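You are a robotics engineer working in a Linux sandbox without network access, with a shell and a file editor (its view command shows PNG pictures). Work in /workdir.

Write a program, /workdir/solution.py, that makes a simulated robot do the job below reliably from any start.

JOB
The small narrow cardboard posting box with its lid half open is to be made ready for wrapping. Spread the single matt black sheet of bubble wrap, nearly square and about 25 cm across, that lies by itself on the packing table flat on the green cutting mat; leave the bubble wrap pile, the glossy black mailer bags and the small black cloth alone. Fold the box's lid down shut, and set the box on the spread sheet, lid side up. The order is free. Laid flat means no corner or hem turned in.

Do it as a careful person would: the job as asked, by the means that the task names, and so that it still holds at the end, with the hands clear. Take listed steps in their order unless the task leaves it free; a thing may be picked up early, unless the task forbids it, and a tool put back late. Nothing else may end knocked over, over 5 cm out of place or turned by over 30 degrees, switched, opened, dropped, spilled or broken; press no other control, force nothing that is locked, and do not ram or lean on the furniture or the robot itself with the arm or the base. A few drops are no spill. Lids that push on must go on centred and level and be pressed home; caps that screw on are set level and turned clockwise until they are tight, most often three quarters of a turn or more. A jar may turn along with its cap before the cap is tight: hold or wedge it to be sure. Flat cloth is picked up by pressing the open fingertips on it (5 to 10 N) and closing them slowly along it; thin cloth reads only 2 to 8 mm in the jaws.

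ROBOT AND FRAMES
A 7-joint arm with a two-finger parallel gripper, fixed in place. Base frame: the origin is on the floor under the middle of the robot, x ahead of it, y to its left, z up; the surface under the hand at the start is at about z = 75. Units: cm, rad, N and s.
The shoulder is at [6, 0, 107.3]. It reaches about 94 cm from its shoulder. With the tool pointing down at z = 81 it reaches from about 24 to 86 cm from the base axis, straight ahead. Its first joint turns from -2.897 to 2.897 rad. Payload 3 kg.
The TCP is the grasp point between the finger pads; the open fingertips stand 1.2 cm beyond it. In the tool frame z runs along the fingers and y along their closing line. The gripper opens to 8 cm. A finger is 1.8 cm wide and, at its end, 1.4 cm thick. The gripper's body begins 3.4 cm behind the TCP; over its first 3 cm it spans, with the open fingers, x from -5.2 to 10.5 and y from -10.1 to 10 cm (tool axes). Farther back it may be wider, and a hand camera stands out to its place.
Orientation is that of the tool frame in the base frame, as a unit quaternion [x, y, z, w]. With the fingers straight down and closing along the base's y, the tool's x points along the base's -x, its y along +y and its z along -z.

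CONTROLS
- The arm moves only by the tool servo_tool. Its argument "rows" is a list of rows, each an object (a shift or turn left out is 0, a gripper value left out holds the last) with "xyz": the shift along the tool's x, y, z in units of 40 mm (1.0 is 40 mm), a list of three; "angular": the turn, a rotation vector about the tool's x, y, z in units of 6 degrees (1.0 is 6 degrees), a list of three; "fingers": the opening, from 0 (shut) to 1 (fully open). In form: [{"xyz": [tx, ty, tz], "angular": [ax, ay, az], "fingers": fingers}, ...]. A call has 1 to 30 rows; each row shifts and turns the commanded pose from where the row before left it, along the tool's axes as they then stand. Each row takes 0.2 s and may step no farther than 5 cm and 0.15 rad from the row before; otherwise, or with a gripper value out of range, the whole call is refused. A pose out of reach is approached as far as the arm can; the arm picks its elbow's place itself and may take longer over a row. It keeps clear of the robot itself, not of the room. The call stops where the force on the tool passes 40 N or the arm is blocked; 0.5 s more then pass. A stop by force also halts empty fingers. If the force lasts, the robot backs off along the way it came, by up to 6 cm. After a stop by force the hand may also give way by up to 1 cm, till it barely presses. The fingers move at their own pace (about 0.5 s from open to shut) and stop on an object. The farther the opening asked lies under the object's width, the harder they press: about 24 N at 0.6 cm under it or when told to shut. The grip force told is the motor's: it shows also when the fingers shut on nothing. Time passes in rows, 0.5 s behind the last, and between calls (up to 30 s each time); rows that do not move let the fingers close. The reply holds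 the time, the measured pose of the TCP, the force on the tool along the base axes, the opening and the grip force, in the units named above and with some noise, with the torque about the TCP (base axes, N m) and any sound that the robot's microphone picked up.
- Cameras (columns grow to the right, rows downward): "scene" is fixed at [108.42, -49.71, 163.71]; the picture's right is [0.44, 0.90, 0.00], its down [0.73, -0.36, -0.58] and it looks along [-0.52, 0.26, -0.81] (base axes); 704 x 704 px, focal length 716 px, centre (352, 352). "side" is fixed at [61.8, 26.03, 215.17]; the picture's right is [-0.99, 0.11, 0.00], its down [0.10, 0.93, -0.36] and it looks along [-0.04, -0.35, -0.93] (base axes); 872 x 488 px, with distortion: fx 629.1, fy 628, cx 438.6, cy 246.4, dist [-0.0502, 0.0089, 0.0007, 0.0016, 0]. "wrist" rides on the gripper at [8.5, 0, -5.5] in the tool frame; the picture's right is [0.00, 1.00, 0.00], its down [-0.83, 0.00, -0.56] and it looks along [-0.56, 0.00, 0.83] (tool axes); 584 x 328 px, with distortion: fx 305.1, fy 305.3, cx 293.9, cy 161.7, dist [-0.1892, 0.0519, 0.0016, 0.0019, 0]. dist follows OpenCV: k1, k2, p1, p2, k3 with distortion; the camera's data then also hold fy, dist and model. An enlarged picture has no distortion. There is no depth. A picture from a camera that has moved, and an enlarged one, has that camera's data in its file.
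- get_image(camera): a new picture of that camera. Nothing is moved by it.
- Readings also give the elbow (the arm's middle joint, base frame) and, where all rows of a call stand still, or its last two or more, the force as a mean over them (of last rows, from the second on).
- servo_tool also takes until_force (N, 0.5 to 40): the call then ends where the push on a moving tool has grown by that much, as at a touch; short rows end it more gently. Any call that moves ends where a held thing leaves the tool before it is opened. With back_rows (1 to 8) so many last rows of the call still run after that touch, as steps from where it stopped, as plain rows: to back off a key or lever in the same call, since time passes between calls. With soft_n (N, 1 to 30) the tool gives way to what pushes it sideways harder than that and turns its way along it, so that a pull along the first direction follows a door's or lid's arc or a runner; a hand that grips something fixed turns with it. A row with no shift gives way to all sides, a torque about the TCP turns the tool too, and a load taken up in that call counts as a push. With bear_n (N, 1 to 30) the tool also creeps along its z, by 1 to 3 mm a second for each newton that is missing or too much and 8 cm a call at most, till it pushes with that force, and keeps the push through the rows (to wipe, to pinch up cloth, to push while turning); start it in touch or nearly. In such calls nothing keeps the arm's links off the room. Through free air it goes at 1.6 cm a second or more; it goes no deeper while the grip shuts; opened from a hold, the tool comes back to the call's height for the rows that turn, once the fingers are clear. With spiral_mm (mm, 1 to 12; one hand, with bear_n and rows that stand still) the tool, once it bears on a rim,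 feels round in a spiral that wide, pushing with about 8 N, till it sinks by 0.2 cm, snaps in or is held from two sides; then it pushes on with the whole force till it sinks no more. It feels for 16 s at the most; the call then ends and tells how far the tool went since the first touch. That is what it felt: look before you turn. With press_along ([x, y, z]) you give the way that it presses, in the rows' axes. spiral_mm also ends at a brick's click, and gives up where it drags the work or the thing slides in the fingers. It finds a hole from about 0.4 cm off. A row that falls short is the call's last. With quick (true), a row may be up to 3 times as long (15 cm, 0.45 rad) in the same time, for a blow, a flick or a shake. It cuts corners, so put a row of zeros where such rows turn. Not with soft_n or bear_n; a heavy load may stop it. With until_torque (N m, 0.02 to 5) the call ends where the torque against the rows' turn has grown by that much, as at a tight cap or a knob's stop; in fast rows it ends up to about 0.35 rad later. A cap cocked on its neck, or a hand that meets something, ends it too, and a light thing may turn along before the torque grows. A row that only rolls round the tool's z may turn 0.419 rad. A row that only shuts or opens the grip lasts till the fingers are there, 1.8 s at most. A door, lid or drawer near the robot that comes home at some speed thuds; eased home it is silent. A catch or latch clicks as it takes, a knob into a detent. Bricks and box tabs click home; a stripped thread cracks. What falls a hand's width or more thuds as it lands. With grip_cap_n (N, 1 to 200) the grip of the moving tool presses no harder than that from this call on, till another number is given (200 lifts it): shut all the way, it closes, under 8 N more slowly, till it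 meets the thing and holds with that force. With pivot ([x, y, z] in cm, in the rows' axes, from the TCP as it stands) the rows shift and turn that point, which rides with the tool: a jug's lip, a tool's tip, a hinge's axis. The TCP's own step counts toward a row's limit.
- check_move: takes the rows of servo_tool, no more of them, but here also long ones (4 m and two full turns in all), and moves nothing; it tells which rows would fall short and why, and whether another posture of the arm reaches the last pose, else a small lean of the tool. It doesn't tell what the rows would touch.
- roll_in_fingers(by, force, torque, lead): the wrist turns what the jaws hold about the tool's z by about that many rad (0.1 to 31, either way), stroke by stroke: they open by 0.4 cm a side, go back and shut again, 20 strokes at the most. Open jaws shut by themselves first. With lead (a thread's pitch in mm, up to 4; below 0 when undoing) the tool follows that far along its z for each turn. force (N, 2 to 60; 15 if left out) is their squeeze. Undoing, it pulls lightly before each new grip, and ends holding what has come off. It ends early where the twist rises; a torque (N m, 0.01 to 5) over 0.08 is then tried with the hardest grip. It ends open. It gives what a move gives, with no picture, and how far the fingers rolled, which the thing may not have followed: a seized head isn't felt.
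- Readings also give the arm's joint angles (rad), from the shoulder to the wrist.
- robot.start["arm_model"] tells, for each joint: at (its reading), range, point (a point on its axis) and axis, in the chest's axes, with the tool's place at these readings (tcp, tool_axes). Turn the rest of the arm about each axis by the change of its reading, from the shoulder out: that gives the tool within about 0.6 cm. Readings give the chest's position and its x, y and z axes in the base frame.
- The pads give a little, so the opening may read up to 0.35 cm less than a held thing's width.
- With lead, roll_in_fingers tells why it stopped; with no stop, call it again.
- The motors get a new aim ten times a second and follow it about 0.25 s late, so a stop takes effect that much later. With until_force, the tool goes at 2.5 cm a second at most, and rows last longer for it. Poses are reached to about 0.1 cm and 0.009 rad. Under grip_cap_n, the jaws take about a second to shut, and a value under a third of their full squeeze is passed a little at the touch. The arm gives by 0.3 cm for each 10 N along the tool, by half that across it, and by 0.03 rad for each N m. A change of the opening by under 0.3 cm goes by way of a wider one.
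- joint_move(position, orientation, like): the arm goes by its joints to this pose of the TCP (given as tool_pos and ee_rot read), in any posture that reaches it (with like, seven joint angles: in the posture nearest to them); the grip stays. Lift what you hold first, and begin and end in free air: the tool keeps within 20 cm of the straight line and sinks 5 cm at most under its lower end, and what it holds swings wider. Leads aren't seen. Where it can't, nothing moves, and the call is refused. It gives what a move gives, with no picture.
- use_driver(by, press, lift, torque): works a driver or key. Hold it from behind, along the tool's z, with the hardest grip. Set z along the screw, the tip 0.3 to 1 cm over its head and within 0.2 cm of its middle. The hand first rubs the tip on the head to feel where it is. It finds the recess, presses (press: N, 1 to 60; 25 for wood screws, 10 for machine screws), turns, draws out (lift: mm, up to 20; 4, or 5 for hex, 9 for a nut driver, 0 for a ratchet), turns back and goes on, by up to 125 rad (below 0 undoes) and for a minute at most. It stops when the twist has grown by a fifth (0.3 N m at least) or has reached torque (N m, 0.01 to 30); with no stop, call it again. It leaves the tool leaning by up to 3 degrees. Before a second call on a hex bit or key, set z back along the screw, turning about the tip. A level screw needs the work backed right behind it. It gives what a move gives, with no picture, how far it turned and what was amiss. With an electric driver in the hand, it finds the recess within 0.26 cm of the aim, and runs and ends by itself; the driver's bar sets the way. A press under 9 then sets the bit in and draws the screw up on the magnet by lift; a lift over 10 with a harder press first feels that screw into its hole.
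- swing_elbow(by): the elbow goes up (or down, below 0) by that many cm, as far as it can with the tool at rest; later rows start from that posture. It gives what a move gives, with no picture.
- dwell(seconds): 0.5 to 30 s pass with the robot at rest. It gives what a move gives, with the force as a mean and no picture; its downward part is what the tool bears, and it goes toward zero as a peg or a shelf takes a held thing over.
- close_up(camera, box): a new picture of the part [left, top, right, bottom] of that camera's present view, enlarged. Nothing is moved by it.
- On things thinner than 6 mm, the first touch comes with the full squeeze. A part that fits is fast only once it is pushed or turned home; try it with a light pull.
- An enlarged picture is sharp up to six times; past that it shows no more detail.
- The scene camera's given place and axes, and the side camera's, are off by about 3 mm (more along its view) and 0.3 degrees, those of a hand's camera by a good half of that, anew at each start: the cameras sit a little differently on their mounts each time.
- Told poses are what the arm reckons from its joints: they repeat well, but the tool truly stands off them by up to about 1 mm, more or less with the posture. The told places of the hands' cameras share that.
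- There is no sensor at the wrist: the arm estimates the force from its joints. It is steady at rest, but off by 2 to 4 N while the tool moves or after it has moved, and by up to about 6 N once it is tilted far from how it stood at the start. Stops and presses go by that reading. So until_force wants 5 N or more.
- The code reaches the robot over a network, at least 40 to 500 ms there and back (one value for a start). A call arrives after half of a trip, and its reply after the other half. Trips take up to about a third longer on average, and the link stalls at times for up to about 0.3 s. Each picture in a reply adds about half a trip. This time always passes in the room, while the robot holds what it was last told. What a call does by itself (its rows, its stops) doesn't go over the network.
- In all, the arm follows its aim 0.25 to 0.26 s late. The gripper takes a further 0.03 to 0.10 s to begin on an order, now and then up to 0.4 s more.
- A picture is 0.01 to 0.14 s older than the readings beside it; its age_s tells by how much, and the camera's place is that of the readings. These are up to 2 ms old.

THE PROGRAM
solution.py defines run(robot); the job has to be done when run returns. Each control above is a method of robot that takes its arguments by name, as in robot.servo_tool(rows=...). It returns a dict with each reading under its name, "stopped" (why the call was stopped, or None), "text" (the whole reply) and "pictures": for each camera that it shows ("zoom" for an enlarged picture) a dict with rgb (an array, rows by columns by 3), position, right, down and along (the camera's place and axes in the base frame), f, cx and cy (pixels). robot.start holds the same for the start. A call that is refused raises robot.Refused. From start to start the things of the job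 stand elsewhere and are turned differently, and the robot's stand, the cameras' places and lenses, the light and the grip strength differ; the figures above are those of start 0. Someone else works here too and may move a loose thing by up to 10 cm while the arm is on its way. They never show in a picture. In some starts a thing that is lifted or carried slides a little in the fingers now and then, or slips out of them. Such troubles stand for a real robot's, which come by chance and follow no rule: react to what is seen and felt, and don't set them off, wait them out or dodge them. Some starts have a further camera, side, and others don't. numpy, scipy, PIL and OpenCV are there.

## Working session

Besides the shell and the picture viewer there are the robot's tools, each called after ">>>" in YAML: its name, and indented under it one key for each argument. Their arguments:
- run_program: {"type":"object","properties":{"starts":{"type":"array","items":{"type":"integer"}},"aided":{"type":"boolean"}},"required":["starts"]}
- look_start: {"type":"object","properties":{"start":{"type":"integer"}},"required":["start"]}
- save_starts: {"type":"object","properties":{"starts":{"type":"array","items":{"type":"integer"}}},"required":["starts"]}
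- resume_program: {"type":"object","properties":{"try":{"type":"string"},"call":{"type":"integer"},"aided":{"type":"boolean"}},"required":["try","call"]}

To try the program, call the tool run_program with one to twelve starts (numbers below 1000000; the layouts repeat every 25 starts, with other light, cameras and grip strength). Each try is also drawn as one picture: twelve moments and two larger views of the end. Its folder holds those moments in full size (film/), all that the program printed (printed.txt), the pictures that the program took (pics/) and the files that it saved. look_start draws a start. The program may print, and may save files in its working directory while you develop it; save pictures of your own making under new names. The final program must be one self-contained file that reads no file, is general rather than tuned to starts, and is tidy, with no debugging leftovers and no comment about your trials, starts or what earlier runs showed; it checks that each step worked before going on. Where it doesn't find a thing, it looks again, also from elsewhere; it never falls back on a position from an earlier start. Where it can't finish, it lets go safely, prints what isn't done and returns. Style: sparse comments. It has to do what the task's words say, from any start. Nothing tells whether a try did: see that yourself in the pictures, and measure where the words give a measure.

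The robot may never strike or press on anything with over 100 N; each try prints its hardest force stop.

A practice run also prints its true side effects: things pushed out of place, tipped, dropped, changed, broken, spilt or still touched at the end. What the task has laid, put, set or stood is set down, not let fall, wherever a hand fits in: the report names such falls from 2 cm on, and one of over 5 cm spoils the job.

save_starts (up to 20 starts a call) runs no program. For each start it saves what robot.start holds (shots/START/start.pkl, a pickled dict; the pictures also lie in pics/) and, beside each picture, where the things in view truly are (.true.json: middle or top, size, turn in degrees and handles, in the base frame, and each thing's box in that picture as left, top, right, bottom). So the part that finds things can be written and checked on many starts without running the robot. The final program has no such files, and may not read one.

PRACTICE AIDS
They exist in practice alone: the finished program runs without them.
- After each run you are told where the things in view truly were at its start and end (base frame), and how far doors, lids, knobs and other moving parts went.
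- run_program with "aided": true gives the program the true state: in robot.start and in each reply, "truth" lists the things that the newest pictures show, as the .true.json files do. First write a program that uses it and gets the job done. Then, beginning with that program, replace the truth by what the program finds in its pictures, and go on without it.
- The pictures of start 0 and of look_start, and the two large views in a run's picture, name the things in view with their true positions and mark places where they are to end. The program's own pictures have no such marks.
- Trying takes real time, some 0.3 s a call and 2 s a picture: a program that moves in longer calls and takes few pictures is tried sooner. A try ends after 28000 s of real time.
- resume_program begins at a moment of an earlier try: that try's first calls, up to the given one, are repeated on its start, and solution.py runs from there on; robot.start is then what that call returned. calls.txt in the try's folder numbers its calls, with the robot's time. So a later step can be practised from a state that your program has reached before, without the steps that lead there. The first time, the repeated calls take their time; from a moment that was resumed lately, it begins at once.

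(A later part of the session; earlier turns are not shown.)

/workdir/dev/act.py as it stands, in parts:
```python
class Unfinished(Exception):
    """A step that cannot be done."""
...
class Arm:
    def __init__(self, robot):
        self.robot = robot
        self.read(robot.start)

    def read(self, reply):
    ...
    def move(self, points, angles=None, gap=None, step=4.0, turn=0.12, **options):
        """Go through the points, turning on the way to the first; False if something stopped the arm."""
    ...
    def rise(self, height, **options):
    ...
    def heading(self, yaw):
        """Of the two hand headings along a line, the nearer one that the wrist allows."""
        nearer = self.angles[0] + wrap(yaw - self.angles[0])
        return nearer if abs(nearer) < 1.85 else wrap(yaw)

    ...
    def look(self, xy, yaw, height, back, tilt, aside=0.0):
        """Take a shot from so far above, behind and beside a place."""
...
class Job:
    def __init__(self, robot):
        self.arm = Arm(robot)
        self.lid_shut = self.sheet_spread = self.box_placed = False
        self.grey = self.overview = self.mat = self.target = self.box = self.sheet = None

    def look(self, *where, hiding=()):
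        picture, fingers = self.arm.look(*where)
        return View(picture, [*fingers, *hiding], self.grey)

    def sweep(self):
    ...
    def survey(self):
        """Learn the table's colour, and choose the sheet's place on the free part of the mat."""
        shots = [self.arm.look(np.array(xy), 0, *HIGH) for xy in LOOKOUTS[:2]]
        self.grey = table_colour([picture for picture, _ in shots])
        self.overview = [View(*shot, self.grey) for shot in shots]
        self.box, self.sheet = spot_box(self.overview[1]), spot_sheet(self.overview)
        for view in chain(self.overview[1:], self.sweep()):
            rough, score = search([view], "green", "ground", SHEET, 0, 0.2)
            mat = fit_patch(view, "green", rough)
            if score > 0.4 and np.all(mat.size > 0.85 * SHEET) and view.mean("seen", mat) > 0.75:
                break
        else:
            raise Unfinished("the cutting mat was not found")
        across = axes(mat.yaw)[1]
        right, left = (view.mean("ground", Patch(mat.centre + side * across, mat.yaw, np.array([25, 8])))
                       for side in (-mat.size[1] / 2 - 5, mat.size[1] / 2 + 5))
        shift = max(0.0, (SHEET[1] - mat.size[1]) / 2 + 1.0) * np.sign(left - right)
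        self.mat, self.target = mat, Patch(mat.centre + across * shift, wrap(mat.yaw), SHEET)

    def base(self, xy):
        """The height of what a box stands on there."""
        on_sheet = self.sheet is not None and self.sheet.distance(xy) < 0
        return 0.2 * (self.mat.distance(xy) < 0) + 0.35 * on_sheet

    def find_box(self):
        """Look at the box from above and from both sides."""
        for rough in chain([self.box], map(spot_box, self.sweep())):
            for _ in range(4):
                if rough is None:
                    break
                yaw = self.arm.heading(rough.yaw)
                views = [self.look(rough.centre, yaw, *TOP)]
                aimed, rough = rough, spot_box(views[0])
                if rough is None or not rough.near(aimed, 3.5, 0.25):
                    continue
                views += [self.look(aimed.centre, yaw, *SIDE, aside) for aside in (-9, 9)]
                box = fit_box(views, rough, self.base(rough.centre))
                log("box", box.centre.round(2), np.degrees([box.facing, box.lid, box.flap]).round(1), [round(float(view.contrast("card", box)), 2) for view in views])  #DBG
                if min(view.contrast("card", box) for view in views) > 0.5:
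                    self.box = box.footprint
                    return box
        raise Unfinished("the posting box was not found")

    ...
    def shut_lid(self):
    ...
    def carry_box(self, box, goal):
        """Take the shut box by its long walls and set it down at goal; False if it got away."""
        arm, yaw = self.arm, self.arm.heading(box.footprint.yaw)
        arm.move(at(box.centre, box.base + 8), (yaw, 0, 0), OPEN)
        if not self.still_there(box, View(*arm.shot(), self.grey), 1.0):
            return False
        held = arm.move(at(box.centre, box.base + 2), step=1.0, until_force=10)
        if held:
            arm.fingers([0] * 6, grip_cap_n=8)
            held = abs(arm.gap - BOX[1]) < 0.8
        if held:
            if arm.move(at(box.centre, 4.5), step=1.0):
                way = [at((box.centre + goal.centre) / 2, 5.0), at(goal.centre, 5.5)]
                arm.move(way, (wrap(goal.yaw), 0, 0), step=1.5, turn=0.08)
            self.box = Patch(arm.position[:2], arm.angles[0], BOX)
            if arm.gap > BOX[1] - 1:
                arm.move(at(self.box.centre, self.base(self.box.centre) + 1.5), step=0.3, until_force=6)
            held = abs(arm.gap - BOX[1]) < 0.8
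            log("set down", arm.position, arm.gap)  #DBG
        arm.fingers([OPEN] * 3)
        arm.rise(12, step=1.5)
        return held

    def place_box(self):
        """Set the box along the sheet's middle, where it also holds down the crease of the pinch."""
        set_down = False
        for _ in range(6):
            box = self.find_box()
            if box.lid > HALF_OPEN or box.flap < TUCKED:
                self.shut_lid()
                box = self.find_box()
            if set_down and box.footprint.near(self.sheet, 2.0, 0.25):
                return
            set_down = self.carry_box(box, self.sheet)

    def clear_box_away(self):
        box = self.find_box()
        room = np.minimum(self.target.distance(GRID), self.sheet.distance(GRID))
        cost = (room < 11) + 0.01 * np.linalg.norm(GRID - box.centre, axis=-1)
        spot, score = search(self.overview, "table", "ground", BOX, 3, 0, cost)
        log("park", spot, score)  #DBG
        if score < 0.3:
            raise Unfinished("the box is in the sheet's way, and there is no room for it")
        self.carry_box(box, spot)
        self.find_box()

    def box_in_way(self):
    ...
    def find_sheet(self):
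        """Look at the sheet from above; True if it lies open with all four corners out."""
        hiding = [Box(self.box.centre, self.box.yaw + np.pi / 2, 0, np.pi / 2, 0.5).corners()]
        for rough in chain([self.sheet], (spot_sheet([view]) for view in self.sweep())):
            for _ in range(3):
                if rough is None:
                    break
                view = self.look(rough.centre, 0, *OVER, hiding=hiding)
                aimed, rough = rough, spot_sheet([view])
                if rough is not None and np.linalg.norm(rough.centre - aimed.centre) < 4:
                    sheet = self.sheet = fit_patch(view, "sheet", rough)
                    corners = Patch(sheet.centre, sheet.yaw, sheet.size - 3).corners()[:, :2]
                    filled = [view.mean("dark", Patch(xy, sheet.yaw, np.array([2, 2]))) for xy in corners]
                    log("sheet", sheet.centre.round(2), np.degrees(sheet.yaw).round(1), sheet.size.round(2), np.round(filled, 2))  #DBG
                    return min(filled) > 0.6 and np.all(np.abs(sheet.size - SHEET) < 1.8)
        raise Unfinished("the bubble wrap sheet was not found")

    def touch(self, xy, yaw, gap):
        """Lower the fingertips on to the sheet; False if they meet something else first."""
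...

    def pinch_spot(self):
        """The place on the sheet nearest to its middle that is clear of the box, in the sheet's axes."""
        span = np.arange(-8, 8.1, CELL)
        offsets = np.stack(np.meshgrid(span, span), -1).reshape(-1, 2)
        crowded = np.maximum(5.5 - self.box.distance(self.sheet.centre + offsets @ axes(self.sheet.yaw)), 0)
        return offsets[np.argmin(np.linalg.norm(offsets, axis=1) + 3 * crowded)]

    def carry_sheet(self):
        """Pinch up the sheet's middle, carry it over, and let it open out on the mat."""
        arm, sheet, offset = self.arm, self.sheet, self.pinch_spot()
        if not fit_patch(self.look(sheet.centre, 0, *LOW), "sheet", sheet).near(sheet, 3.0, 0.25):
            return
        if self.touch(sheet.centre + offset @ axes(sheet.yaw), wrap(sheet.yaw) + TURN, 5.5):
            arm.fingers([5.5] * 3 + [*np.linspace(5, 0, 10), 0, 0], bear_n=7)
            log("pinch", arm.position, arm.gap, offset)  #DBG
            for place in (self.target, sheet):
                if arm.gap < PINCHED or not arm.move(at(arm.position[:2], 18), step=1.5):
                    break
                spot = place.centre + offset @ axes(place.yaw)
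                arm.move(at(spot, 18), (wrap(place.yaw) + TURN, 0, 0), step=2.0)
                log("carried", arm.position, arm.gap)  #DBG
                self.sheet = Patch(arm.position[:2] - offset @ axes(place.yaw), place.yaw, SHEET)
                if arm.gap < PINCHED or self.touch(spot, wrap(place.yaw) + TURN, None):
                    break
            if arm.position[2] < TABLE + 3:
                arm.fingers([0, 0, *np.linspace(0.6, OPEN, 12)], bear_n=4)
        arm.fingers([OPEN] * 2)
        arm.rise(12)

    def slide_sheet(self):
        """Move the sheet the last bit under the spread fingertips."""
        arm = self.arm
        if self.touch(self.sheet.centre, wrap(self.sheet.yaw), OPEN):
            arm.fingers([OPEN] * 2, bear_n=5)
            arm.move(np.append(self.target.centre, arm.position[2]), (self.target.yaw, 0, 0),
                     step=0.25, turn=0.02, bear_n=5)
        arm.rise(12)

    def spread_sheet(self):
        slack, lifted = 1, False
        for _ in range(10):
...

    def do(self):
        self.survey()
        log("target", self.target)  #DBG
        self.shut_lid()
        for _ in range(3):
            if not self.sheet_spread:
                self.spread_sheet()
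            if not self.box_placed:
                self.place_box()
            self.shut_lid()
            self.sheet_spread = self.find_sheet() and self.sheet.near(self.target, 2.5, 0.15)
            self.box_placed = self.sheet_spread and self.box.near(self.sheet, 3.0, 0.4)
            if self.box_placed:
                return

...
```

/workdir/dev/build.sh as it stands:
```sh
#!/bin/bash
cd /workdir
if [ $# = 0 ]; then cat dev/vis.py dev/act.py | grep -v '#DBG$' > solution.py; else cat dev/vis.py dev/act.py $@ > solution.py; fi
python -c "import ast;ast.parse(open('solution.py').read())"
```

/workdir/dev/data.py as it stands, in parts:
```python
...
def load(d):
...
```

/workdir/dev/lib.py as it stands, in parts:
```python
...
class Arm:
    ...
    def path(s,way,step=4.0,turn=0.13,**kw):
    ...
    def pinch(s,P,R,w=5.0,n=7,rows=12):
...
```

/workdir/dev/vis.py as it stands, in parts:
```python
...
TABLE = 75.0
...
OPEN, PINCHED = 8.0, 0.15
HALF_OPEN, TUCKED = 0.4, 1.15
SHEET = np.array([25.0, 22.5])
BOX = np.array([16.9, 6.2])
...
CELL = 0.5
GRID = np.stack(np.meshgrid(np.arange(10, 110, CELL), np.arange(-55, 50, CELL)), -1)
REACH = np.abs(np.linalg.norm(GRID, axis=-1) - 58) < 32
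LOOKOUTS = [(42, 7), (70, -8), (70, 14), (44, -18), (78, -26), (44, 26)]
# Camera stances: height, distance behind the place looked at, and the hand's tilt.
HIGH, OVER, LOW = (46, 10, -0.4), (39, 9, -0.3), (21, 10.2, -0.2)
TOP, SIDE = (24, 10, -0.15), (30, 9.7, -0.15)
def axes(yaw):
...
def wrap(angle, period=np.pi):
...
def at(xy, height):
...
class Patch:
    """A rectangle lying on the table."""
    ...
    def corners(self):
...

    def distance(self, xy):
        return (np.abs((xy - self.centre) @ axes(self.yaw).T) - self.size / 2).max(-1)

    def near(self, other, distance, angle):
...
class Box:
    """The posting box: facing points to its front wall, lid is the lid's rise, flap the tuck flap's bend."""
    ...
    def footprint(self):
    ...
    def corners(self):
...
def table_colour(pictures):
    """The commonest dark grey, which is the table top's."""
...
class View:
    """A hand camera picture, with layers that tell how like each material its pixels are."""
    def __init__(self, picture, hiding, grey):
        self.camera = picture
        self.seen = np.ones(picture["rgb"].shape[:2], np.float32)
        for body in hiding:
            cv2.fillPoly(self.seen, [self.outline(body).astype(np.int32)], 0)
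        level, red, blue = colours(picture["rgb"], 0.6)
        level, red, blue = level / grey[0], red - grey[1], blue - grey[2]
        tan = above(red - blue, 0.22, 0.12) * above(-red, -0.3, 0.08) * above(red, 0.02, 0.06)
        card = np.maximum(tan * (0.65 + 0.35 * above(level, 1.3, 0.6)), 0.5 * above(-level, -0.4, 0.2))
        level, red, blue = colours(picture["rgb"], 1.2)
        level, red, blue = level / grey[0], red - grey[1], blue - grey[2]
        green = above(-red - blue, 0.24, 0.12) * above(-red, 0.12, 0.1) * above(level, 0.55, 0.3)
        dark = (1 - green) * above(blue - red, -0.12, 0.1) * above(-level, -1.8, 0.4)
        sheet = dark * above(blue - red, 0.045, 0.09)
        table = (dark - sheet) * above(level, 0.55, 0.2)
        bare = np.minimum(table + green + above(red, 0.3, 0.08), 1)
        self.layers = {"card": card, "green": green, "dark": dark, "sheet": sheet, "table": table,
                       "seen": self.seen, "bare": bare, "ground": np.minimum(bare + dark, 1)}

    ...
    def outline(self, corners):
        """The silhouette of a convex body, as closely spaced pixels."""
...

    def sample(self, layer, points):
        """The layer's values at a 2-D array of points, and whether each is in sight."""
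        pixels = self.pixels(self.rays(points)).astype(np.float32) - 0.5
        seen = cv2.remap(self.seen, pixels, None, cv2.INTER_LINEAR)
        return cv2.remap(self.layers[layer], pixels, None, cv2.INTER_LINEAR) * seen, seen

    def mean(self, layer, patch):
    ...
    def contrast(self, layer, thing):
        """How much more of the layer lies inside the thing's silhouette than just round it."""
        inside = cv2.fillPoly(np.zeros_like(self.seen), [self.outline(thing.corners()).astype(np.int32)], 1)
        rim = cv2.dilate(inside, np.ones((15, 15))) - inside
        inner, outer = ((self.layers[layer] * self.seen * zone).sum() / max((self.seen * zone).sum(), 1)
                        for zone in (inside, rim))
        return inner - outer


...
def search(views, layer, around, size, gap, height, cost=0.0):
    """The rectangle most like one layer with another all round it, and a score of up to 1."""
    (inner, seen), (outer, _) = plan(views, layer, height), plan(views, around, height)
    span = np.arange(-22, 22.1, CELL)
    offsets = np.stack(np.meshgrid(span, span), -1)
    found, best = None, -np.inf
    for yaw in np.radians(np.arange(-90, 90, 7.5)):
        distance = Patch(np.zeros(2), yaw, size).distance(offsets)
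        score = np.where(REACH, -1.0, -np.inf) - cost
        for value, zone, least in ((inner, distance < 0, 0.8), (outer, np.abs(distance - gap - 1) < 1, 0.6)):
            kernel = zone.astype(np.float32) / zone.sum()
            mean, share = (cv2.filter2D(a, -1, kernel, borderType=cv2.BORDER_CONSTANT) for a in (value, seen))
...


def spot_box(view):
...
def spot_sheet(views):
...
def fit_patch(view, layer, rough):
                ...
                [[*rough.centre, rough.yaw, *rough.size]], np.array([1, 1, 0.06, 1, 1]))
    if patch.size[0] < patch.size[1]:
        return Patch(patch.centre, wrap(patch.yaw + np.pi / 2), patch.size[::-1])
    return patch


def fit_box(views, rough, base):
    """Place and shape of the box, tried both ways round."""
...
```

View /tmp/m.png

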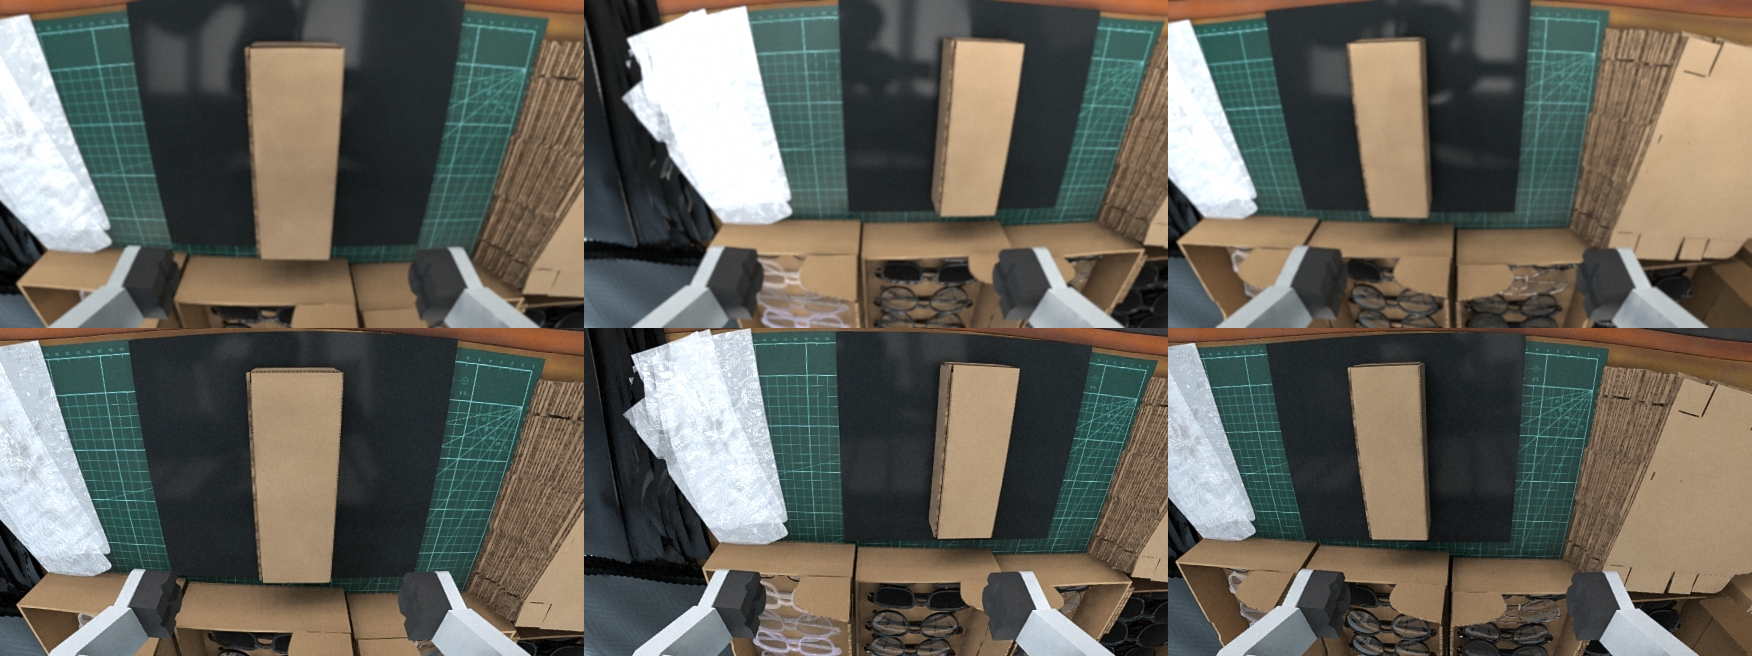

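```bash
cd /workdir; cat > dev/t3.py <<'EOF'
import sys,pickle,numpy as np,time
sys.path.insert(0,'/workdir')
exec(open('dev/vis.py').read()); exec(open('dev/act.py').read())
def fingers(st):
    R=Rotation.from_quat(st['ee_rot']).as_matrix(); g=st['finger_gap']
    f=np.array([[x, g / 2 + y, z] for x in (-1.15, 1.15) for y, z in ((-0.3, 1.3), (1.4, 1.3), (-0.3, -3.4), (2.6, -3.4))])
    return [np.array(st['tool_pos'])+f*[1,s,1]@R.T for s in (-1,1)]
for d in sys.argv[1:]:
    _,log=pickle.load(open(d+'/log.pkl','rb'))
    grey=table_colour([log[0][1],log[1][1]])
    v=View(log[1][1],fingers(log[1][4]),grey)
    rough,_=search([v], "green", "ground", SHEET, 0, 0.2); mat=fit_patch(v,'green',rough)
    across=axes(mat.yaw)[1]
    sides=[Patch(mat.centre+s*across*(mat.size[1]/2+10),mat.yaw,np.array([40,20])) for s in (-1,1)]
    print(d,mat,[round(float(v.mean('ground',p)/v.mean('seen',p)),2) for p in sides])
    i=max(k for k,t in enumerate(log) if t[0]=='carry_box')
    for hide in ([],[sides[0].corners()]):
        views=[View(log[i+k][1],fingers(log[i+k][4])+hide,grey) for k in (1,2,3)]
        r=spot_box(views[0]); b=fit_box(views,r,0.55)
        print('  ',b.centre.round(2),np.degrees([b.facing,b.lid,b.flap]).round(1),[round(float(w.contrast('card',b)),2) for w in views])
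        for lid in (0.05,0.5,0.9,1.25):
            out=[]
            for f in (0,np.pi):
                bb=Box(b.centre,b.facing+f,lid,1.8,0.55); t=0
                for w in views:
                    m=cv2.fillPoly(np.zeros_like(w.seen),[w.outline(bb.corners()).astype(np.int32)],1); t+=((2*w.layers['card']-1)*w.seen*m).sum()
                out.append(int(t))
            print('      lid',lid,out,end='')
        print()
EOF
python dev/t3.py runs/021_start*
```

```text
runs/021_start15 Patch(centre=array([ 75.94287247, -27.63534934]), yaw=np.float64(-5.6655810530948516e-05), size=array([39.22812684, 23.13730148])) [0.09, 0.82]
   [ 76.37 -27.06] [  1.4  75.6 106. ] [0.74, 0.69, 0.67]
      lid 0.05 [41766, 41678]      lid 0.5 [40945, 41768]      lid 0.9 [41800, 42457]      lid 1.25 [43120, 41646]
   [ 76.33 -27.02] [-178.5    2.3   92.1] [0.96, 0.88, 0.87]
      lid 0.05 [41681, 41601]      lid 0.5 [41248, 40574]      lid 0.9 [41192, 40525]      lid 1.25 [39924, 40983]
runs/021_start17 Patch(centre=array([ 75.55718606, -22.34259989]), yaw=np.float64(0.007470103566162286), size=array([38.79129092, 22.97059714])) [0.16, 0.86]
   [ 75.62 -20.9 ] [  1.   70.3 106. ] [0.63, 0.71, 0.63]
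      lid 0.05 [40618, 40597]      lid 0.5 [39159, 39700]      lid 0.9 [39585, 40052]      lid 1.25 [40546, 39459]
   [ 75.6  -20.88] [-179.1    0.    93.3] [0.81, 0.88, 0.8]
      lid 0.05 [40559, 40552]      lid 0.5 [39470, 39023]      lid 0.9 [39178, 38777]      lid 1.25 [38118, 38956]
runs/021_start5 Patch(centre=array([ 75.91660832, -22.56493208]), yaw=np.float64(0.0015313648719632452), size=array([39.37199605, 23.01751878])) [0.12, 0.81]
   [ 75.96 -22.08] [-0.4 72.4 98. ] [0.63, 0.74, 0.65]
      lid 0.05 [41705, 41730]      lid 0.5 [42162, 42185]      lid 0.9 [42643, 42746]      lid 1.25 [43446, 42304]
   [ 75.88 -22.07] [-0.2 21.7 92.4] [0.84, 0.9, 0.81]
      lid 0.05 [41300, 41430]      lid 0.5 [41940, 41622]      lid 0.9 [41837, 41565]      lid 1.25 [41545, 41176]
runs/021_start9 Patch(centre=array([ 75.72794191, -22.68493552]), yaw=np.float64(-0.004101341408036874), size=array([39.10437979, 23.110049  ])) [0.14, 0.82]
   [ 75.9 -21.8] [  1.5  71.  106. ] [0.72, 0.76, 0.66]
      lid 0.05 [41999, 41975]      lid 0.5 [40698, 41526]      lid 0.9 [41430, 41982]      lid 1.25 [42741, 41403]
   [ 75.9  -21.79] [ 1.6  4.4 87.5] [0.94, 0.94, 0.84]
      lid 0.05 [42015, 41990]      lid 0.5 [40764, 41356]      lid 0.9 [40657, 41106]      lid 1.25 [41090, 39998]
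```

```bash
cd /workdir && grep -E "look .*(short|reach)" runs/021_start*/trace.txt | cut -c1-260 | head -5; grep "move look" runs/021_start9/trace.txt | sed -n 20,24p | cut -c1-120; cat > dev/t4.py <<'EOF'
import sys,pickle,numpy as np,time
exec(open('dev/t3.py').read().split("for d in sys.argv")[0])
rows=[]
for d in sys.argv[1:]:
    _,log=pickle.load(open(d+'/log.pkl','rb'))
    grey=table_colour([log[0][1],log[1][1]])
    t=[t for t in log if t[0]=='find_sheet'][-2]
    v=View(t[1],fingers(t[4]),grey)
    s=fit_patch(v,'sheet',spot_sheet([v])); print(d,grey,s)
    im=t[1]['rgb'].copy(); cv2.polylines(im,[v.outline(s.corners()).astype(np.int32)],True,(255,0,0),1)
    rows.append(np.hstack([im]+[np.dstack([(v.layers[k]*255).astype(np.uint8)]*3) for k in ('sheet','dark')]))
cv2.imwrite('/tmp/m.png',np.vstack(rows)[...,::-1])
EOF
python dev/t4.py runs/021_start5 runs/021_start9
```

```text
73 move look 136.4 [66.86, -19.85, 98.34] [-0.1, -0.4, 0.0] 7.99 None []
75 move look 138.7 [82.34, -19.56, 98.22] [-0.9, -0.6, -0.5] 7.99 None []
80 move look 145.9 [75.76, -19.31, 92.28] [-0.7, -0.2, 0.1] 7.99 None []
82 move look 147.6 [66.68, -20.05, 98.27] [-0.9, -0.5, 0.7] 7.99 None []
84 move look 149.7 [82.33, -19.43, 98.17] [-0.8, -0.3, 0.9] 7.99 None []
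runs/021_start5 [74.51575469970703, 0.006955932360142469, 0.007570387329906225] Patch(centre=array([ 75.82015188, -22.00758647]), yaw=np.float64(-0.006324248851170365), size=array([24.96028055, 23.41478299]))
runs/021_start9 [57.13776779174805, -0.00659057917073369, 0.02375405840575695] Patch(centre=array([ 75.77457815, -22.11977995]), yaw=np.float64(0.026500758377997785), size=array([24.4041276 , 22.31665843]))
```

View /tmp/m.png

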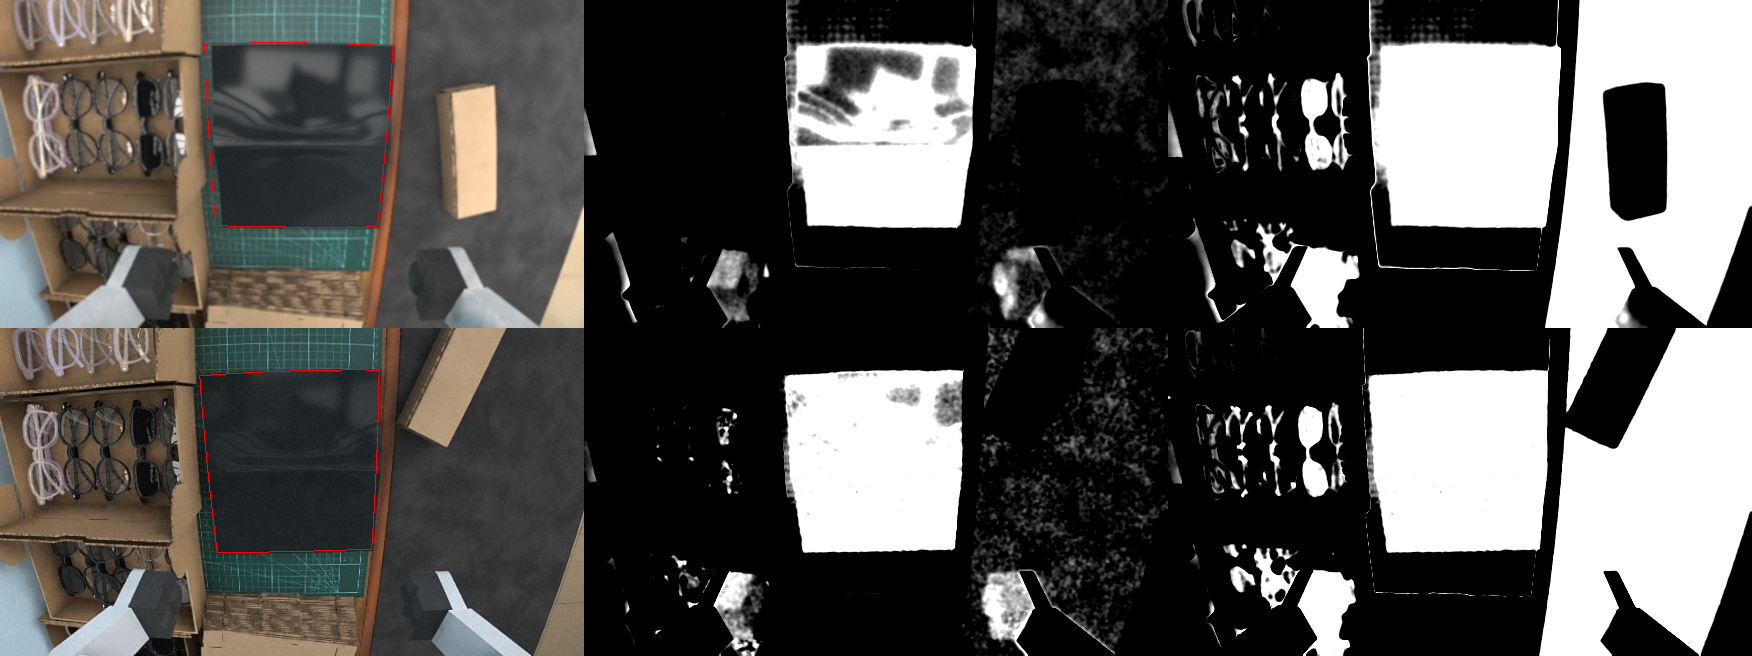

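```bash
cd /workdir && cp dev/vis.py dev/vis_v1.py && python - <<'EOF'
def sub(s, a, b):
    assert s.count(a) == 1, (s.count(a), a)
    return s.replace(a, b)
v=open('dev/vis.py').read()
v=sub(v,'''        self.seen = np.ones(picture["rgb"].shape[:2], np.float32)
        for body in hiding:
            cv2.fillPoly(self.seen, [self.outline(body).astype(np.int32)], 0)
''','''        self.seen = 1 - np.max([self.mask(body) for body in hiding], 0)
''')
v=sub(v,'''    def sample(self, layer, points):''','''    def mask(self, corners):
        blank = np.zeros(self.camera["rgb"].shape[:2], np.float32)
        return cv2.fillPoly(blank, [self.outline(corners).astype(np.int32)], 1)

    def sample(self, layer, points):''')
v=sub(v,'''        inside = cv2.fillPoly(np.zeros_like(self.seen), [self.outline(thing.corners()).astype(np.int32)], 1)
''','''        inside = self.mask(thing.corners())
''')
v=sub(v,'''    def distance(self, xy):''','''    def crosswise(self):
        return Patch(self.centre, wrap(self.yaw + np.pi / 2), self.size[::-1])

    def distance(self, xy):''')
v=sub(v,'''    if patch.size[0] < patch.size[1]:
        return Patch(patch.centre, wrap(patch.yaw + np.pi / 2), patch.size[::-1])
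    return patch
''','''    return patch.crosswise() if patch.size[0] < patch.size[1] else patch
''')
v=sub(v,'''REACH = np.abs(np.linalg.norm(GRID, axis=-1) - 58) < 32
''','''RADIUS = np.linalg.norm(GRID, axis=-1)
''')
v=sub(v,'np.where(REACH, -1.0, -np.inf)','np.where((RADIUS > 26) & (RADIUS < 90), -1.0, -np.inf)')
open('dev/vis.py','w').write(v)

s=open('dev/act.py').read()
s=sub(s,'''        self.robot = robot
        self.read(robot.start)''','''        self.robot = robot
        self.favoured = 0.0
        self.read(robot.start)''')
s=sub(s,'''        """Of the two hand headings along a line, the nearer one that the wrist allows."""
        nearer = self.angles[0] + wrap(yaw - self.angles[0])
        return nearer if abs(nearer) < 1.85 else wrap(yaw)''','''        """Of the two hand headings along a line, the nearer, unless it is far from the favoured one."""
        nearer = self.angles[0] + wrap(yaw - self.angles[0])
        return nearer if abs(nearer - self.favoured) < 1.7 else self.favoured + wrap(yaw - self.favoured)''')
s=sub(s,'''        self.grey = self.overview = self.mat = self.target = self.box = self.sheet = None
''','''        self.grey = self.overview = self.mat = self.clutter = self.target = self.box = self.sheet = None
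''')
s=sub(s,'''        return View(picture, [*fingers, *hiding], self.grey)
''','''        view = View(picture, [*fingers, *hiding], self.grey)
        if self.mat is not None:
            # Glare takes the sheet's tint away, but on the mat anything dark is the sheet.
            view.layers["sheet"] = np.maximum(view.layers["sheet"], view.layers["dark"] * view.mask(self.mat.corners()))
        return view
''')
old=s[s.index("        across = axes(mat.yaw)[1]"):s.index("    def base(self, xy):")]
s=sub(s,old,'''        yaw = wrap(mat.yaw)
        left = axes(yaw)[1]
        borders = {side: Patch(mat.centre + side * left * (mat.size[1] / 2 + 10), yaw, np.array([40, 20]))
                   for side in (-1, 1)}
        crowded = min(borders, key=lambda side: view.mean("ground", borders[side]))
        shift = max(0.0, (SHEET[1] - mat.size[1]) / 2 + 1.0)
        self.mat, self.clutter = mat, borders[crowded].corners()
        self.target = Patch(mat.centre - crowded * shift * left, yaw, SHEET)
        # With the hand facing the crowded side, its camera stands out over the free one.
        self.arm.favoured = yaw + 0.4 * crowded

''')
s=sub(s,'''                views = [self.look(rough.centre, yaw, *TOP)]
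''','''                views = [self.look(rough.centre, yaw, *TOP, hiding=[self.clutter])]
''')
s=sub(s,'''                views += [self.look(aimed.centre, yaw, *SIDE, aside) for aside in (-9, 9)]
''','''                outward = np.copysign(1, aimed.centre @ axes(yaw)[1])
                views += [self.look(aimed.centre, yaw, *SIDE, aside * outward, hiding=[self.clutter])
                          for aside in (9, -16)]
''')
old=s[s.index("        held = arm.move(at(box.centre, box.base + 2)"):s.index("    def clear_box_away(self):")]
s=sub(s,old,'''        held = arm.move(at(box.centre, box.base + 2), step=1.0, until_force=10)
        if held:
            arm.fingers([0] * 6, grip_cap_n=8)
            held = abs(arm.gap - BOX[1]) < 0.8
        if held:
            width = arm.gap
            if arm.move(at(box.centre, box.base + 4.5), step=1.0):
                way = [at((box.centre + goal.centre) / 2, 5.5), at(goal.centre, 5.9)]
                arm.move(way, (arm.heading(goal.yaw), 0, 0), step=1.5, turn=0.08)
            self.box = Patch(arm.position[:2], arm.angles[0], BOX)
            if arm.gap > width - 1:
                arm.move(at(self.box.centre, self.base(self.box.centre) + 1.5), step=0.3, until_force=6)
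            held = abs(arm.gap - width) < 0.3
            log("set down", arm.position, arm.gap)  #DBG
        arm.fingers([OPEN] * 3)
        arm.rise(12, step=1.5)
        return held

    def place_box(self):
        """Set the box across the sheet's middle, where it also holds down the crease of the pinch."""
        seat, set_down = self.sheet.crosswise(), False
        for _ in range(6):
            box = self.find_box()
            if box.lid > HALF_OPEN or box.flap < TUCKED:
                self.shut_lid()
                box = self.find_box()
            if set_down and box.footprint.near(seat, 2.0, 0.25):
                return
            set_down = self.carry_box(box, seat)

''')
s=sub(s,"cost = (room < 11) + 0.01","cost = ((room < 11) | (RADIUS > 82)) + 0.01")
s=sub(s,'''            for _ in range(3):
                if rough is None:
                    break
                view = self.look(rough.centre, 0, *OVER, hiding=hiding)''','''            for yaw in (0, -0.4, 0.4):
                if rough is None:
                    break
                view = self.look(rough.centre, yaw, *OVER, hiding=hiding)''')
s=sub(s,"sheet.size - 3).corners()","sheet.size - 4).corners()")
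old=s[s.index("    def pinch_spot(self):"):s.index("    def do(self):")]
s=sub(s,old,'''    def pinch_spot(self):
        """The place on the sheet nearest to its middle that is clear of the box."""
        span = np.arange(-8, 8.1, CELL)
        offsets = np.stack(np.meshgrid(span, span), -1).reshape(-1, 2)
        spots = self.sheet.centre + offsets @ axes(self.sheet.yaw)
        return spots[np.argmin(np.linalg.norm(offsets, axis=1) + 3 * np.maximum(5.5 - self.box.distance(spots), 0))]

    def carry_sheet(self):
        """Pinch up the sheet's middle, carry it over, and let it open out on the mat."""
        arm, sheet, spot = self.arm, self.sheet, self.pinch_spot()
        if not fit_patch(self.look(sheet.centre, 0, *LOW), "sheet", sheet).near(sheet, 3.0, 0.25):
            return
        yaw = arm.heading(sheet.crosswise().yaw)
        offset = (spot - sheet.centre) @ axes(yaw).T
        if self.touch(spot, yaw, 5.5):
            arm.fingers([5.5] * 3 + [*np.linspace(5, 0, 10), 0, 0], bear_n=7)
            log("pinch", arm.position, arm.gap, offset)  #DBG
            # If something stands on the mat by now, the sheet goes back to where it lay.
            for place in (self.target, sheet):
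                if arm.gap < PINCHED or not arm.move(at(arm.position[:2], 18), step=1.5):
                    break
                yaw = arm.heading(place.crosswise().yaw)
                spot = place.centre + offset @ axes(yaw)
                arm.move(at(spot, 18), (yaw, 0, 0), step=2.0)
                log("carried", arm.position, arm.gap)  #DBG
                self.sheet = Patch(arm.position[:2] - offset @ axes(yaw), place.yaw, SHEET)
                if arm.gap < PINCHED or self.touch(spot, yaw, None):
                    break
            if arm.position[2] < TABLE + 3:
                arm.fingers([0, 0, *np.linspace(0.6, OPEN, 12)], bear_n=4)
        arm.fingers([OPEN] * 2)
        arm.rise(12)

    def slide_sheet(self):
        """Move the sheet the last bit under the spread fingertips."""
        arm = self.arm
        if self.touch(self.sheet.centre, arm.heading(self.sheet.crosswise().yaw), OPEN):
            arm.fingers([OPEN] * 2, bear_n=5)
            arm.move(np.append(self.target.centre, arm.position[2]), (arm.heading(self.target.crosswise().yaw), 0, 0),
                     step=0.25, turn=0.02, bear_n=5)
        arm.rise(12)

    def spread_sheet(self):
        slack, lifts = 1, 0
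        for _ in range(12):
            settled = self.find_sheet() or lifts > 3
            arrived = self.sheet.near(self.target, 4, 0.3)
            if settled and self.sheet.near(self.target, 0.7 * slack, 0.04 * slack):
                return
            # A sheet that was lost on the way may lie on the box, and has to come off it first.
            if self.box_in_way() and (arrived or not lifts):
                self.clear_box_away()
            elif settled and arrived:
                self.slide_sheet()
                slack += 0.4
            else:
                self.carry_sheet()
                lifts += 1
        raise Unfinished("the sheet could not be brought to its place")

''')
s=sub(s,"self.box.near(self.sheet, 3.0, 0.4)","self.box.near(self.sheet.crosswise(), 3.0, 0.4)")
open('dev/act.py','w').write(s)
EOF
dev/build.sh dev/shim.py dev/fault_sheet.py
```

```text
(no output)
```

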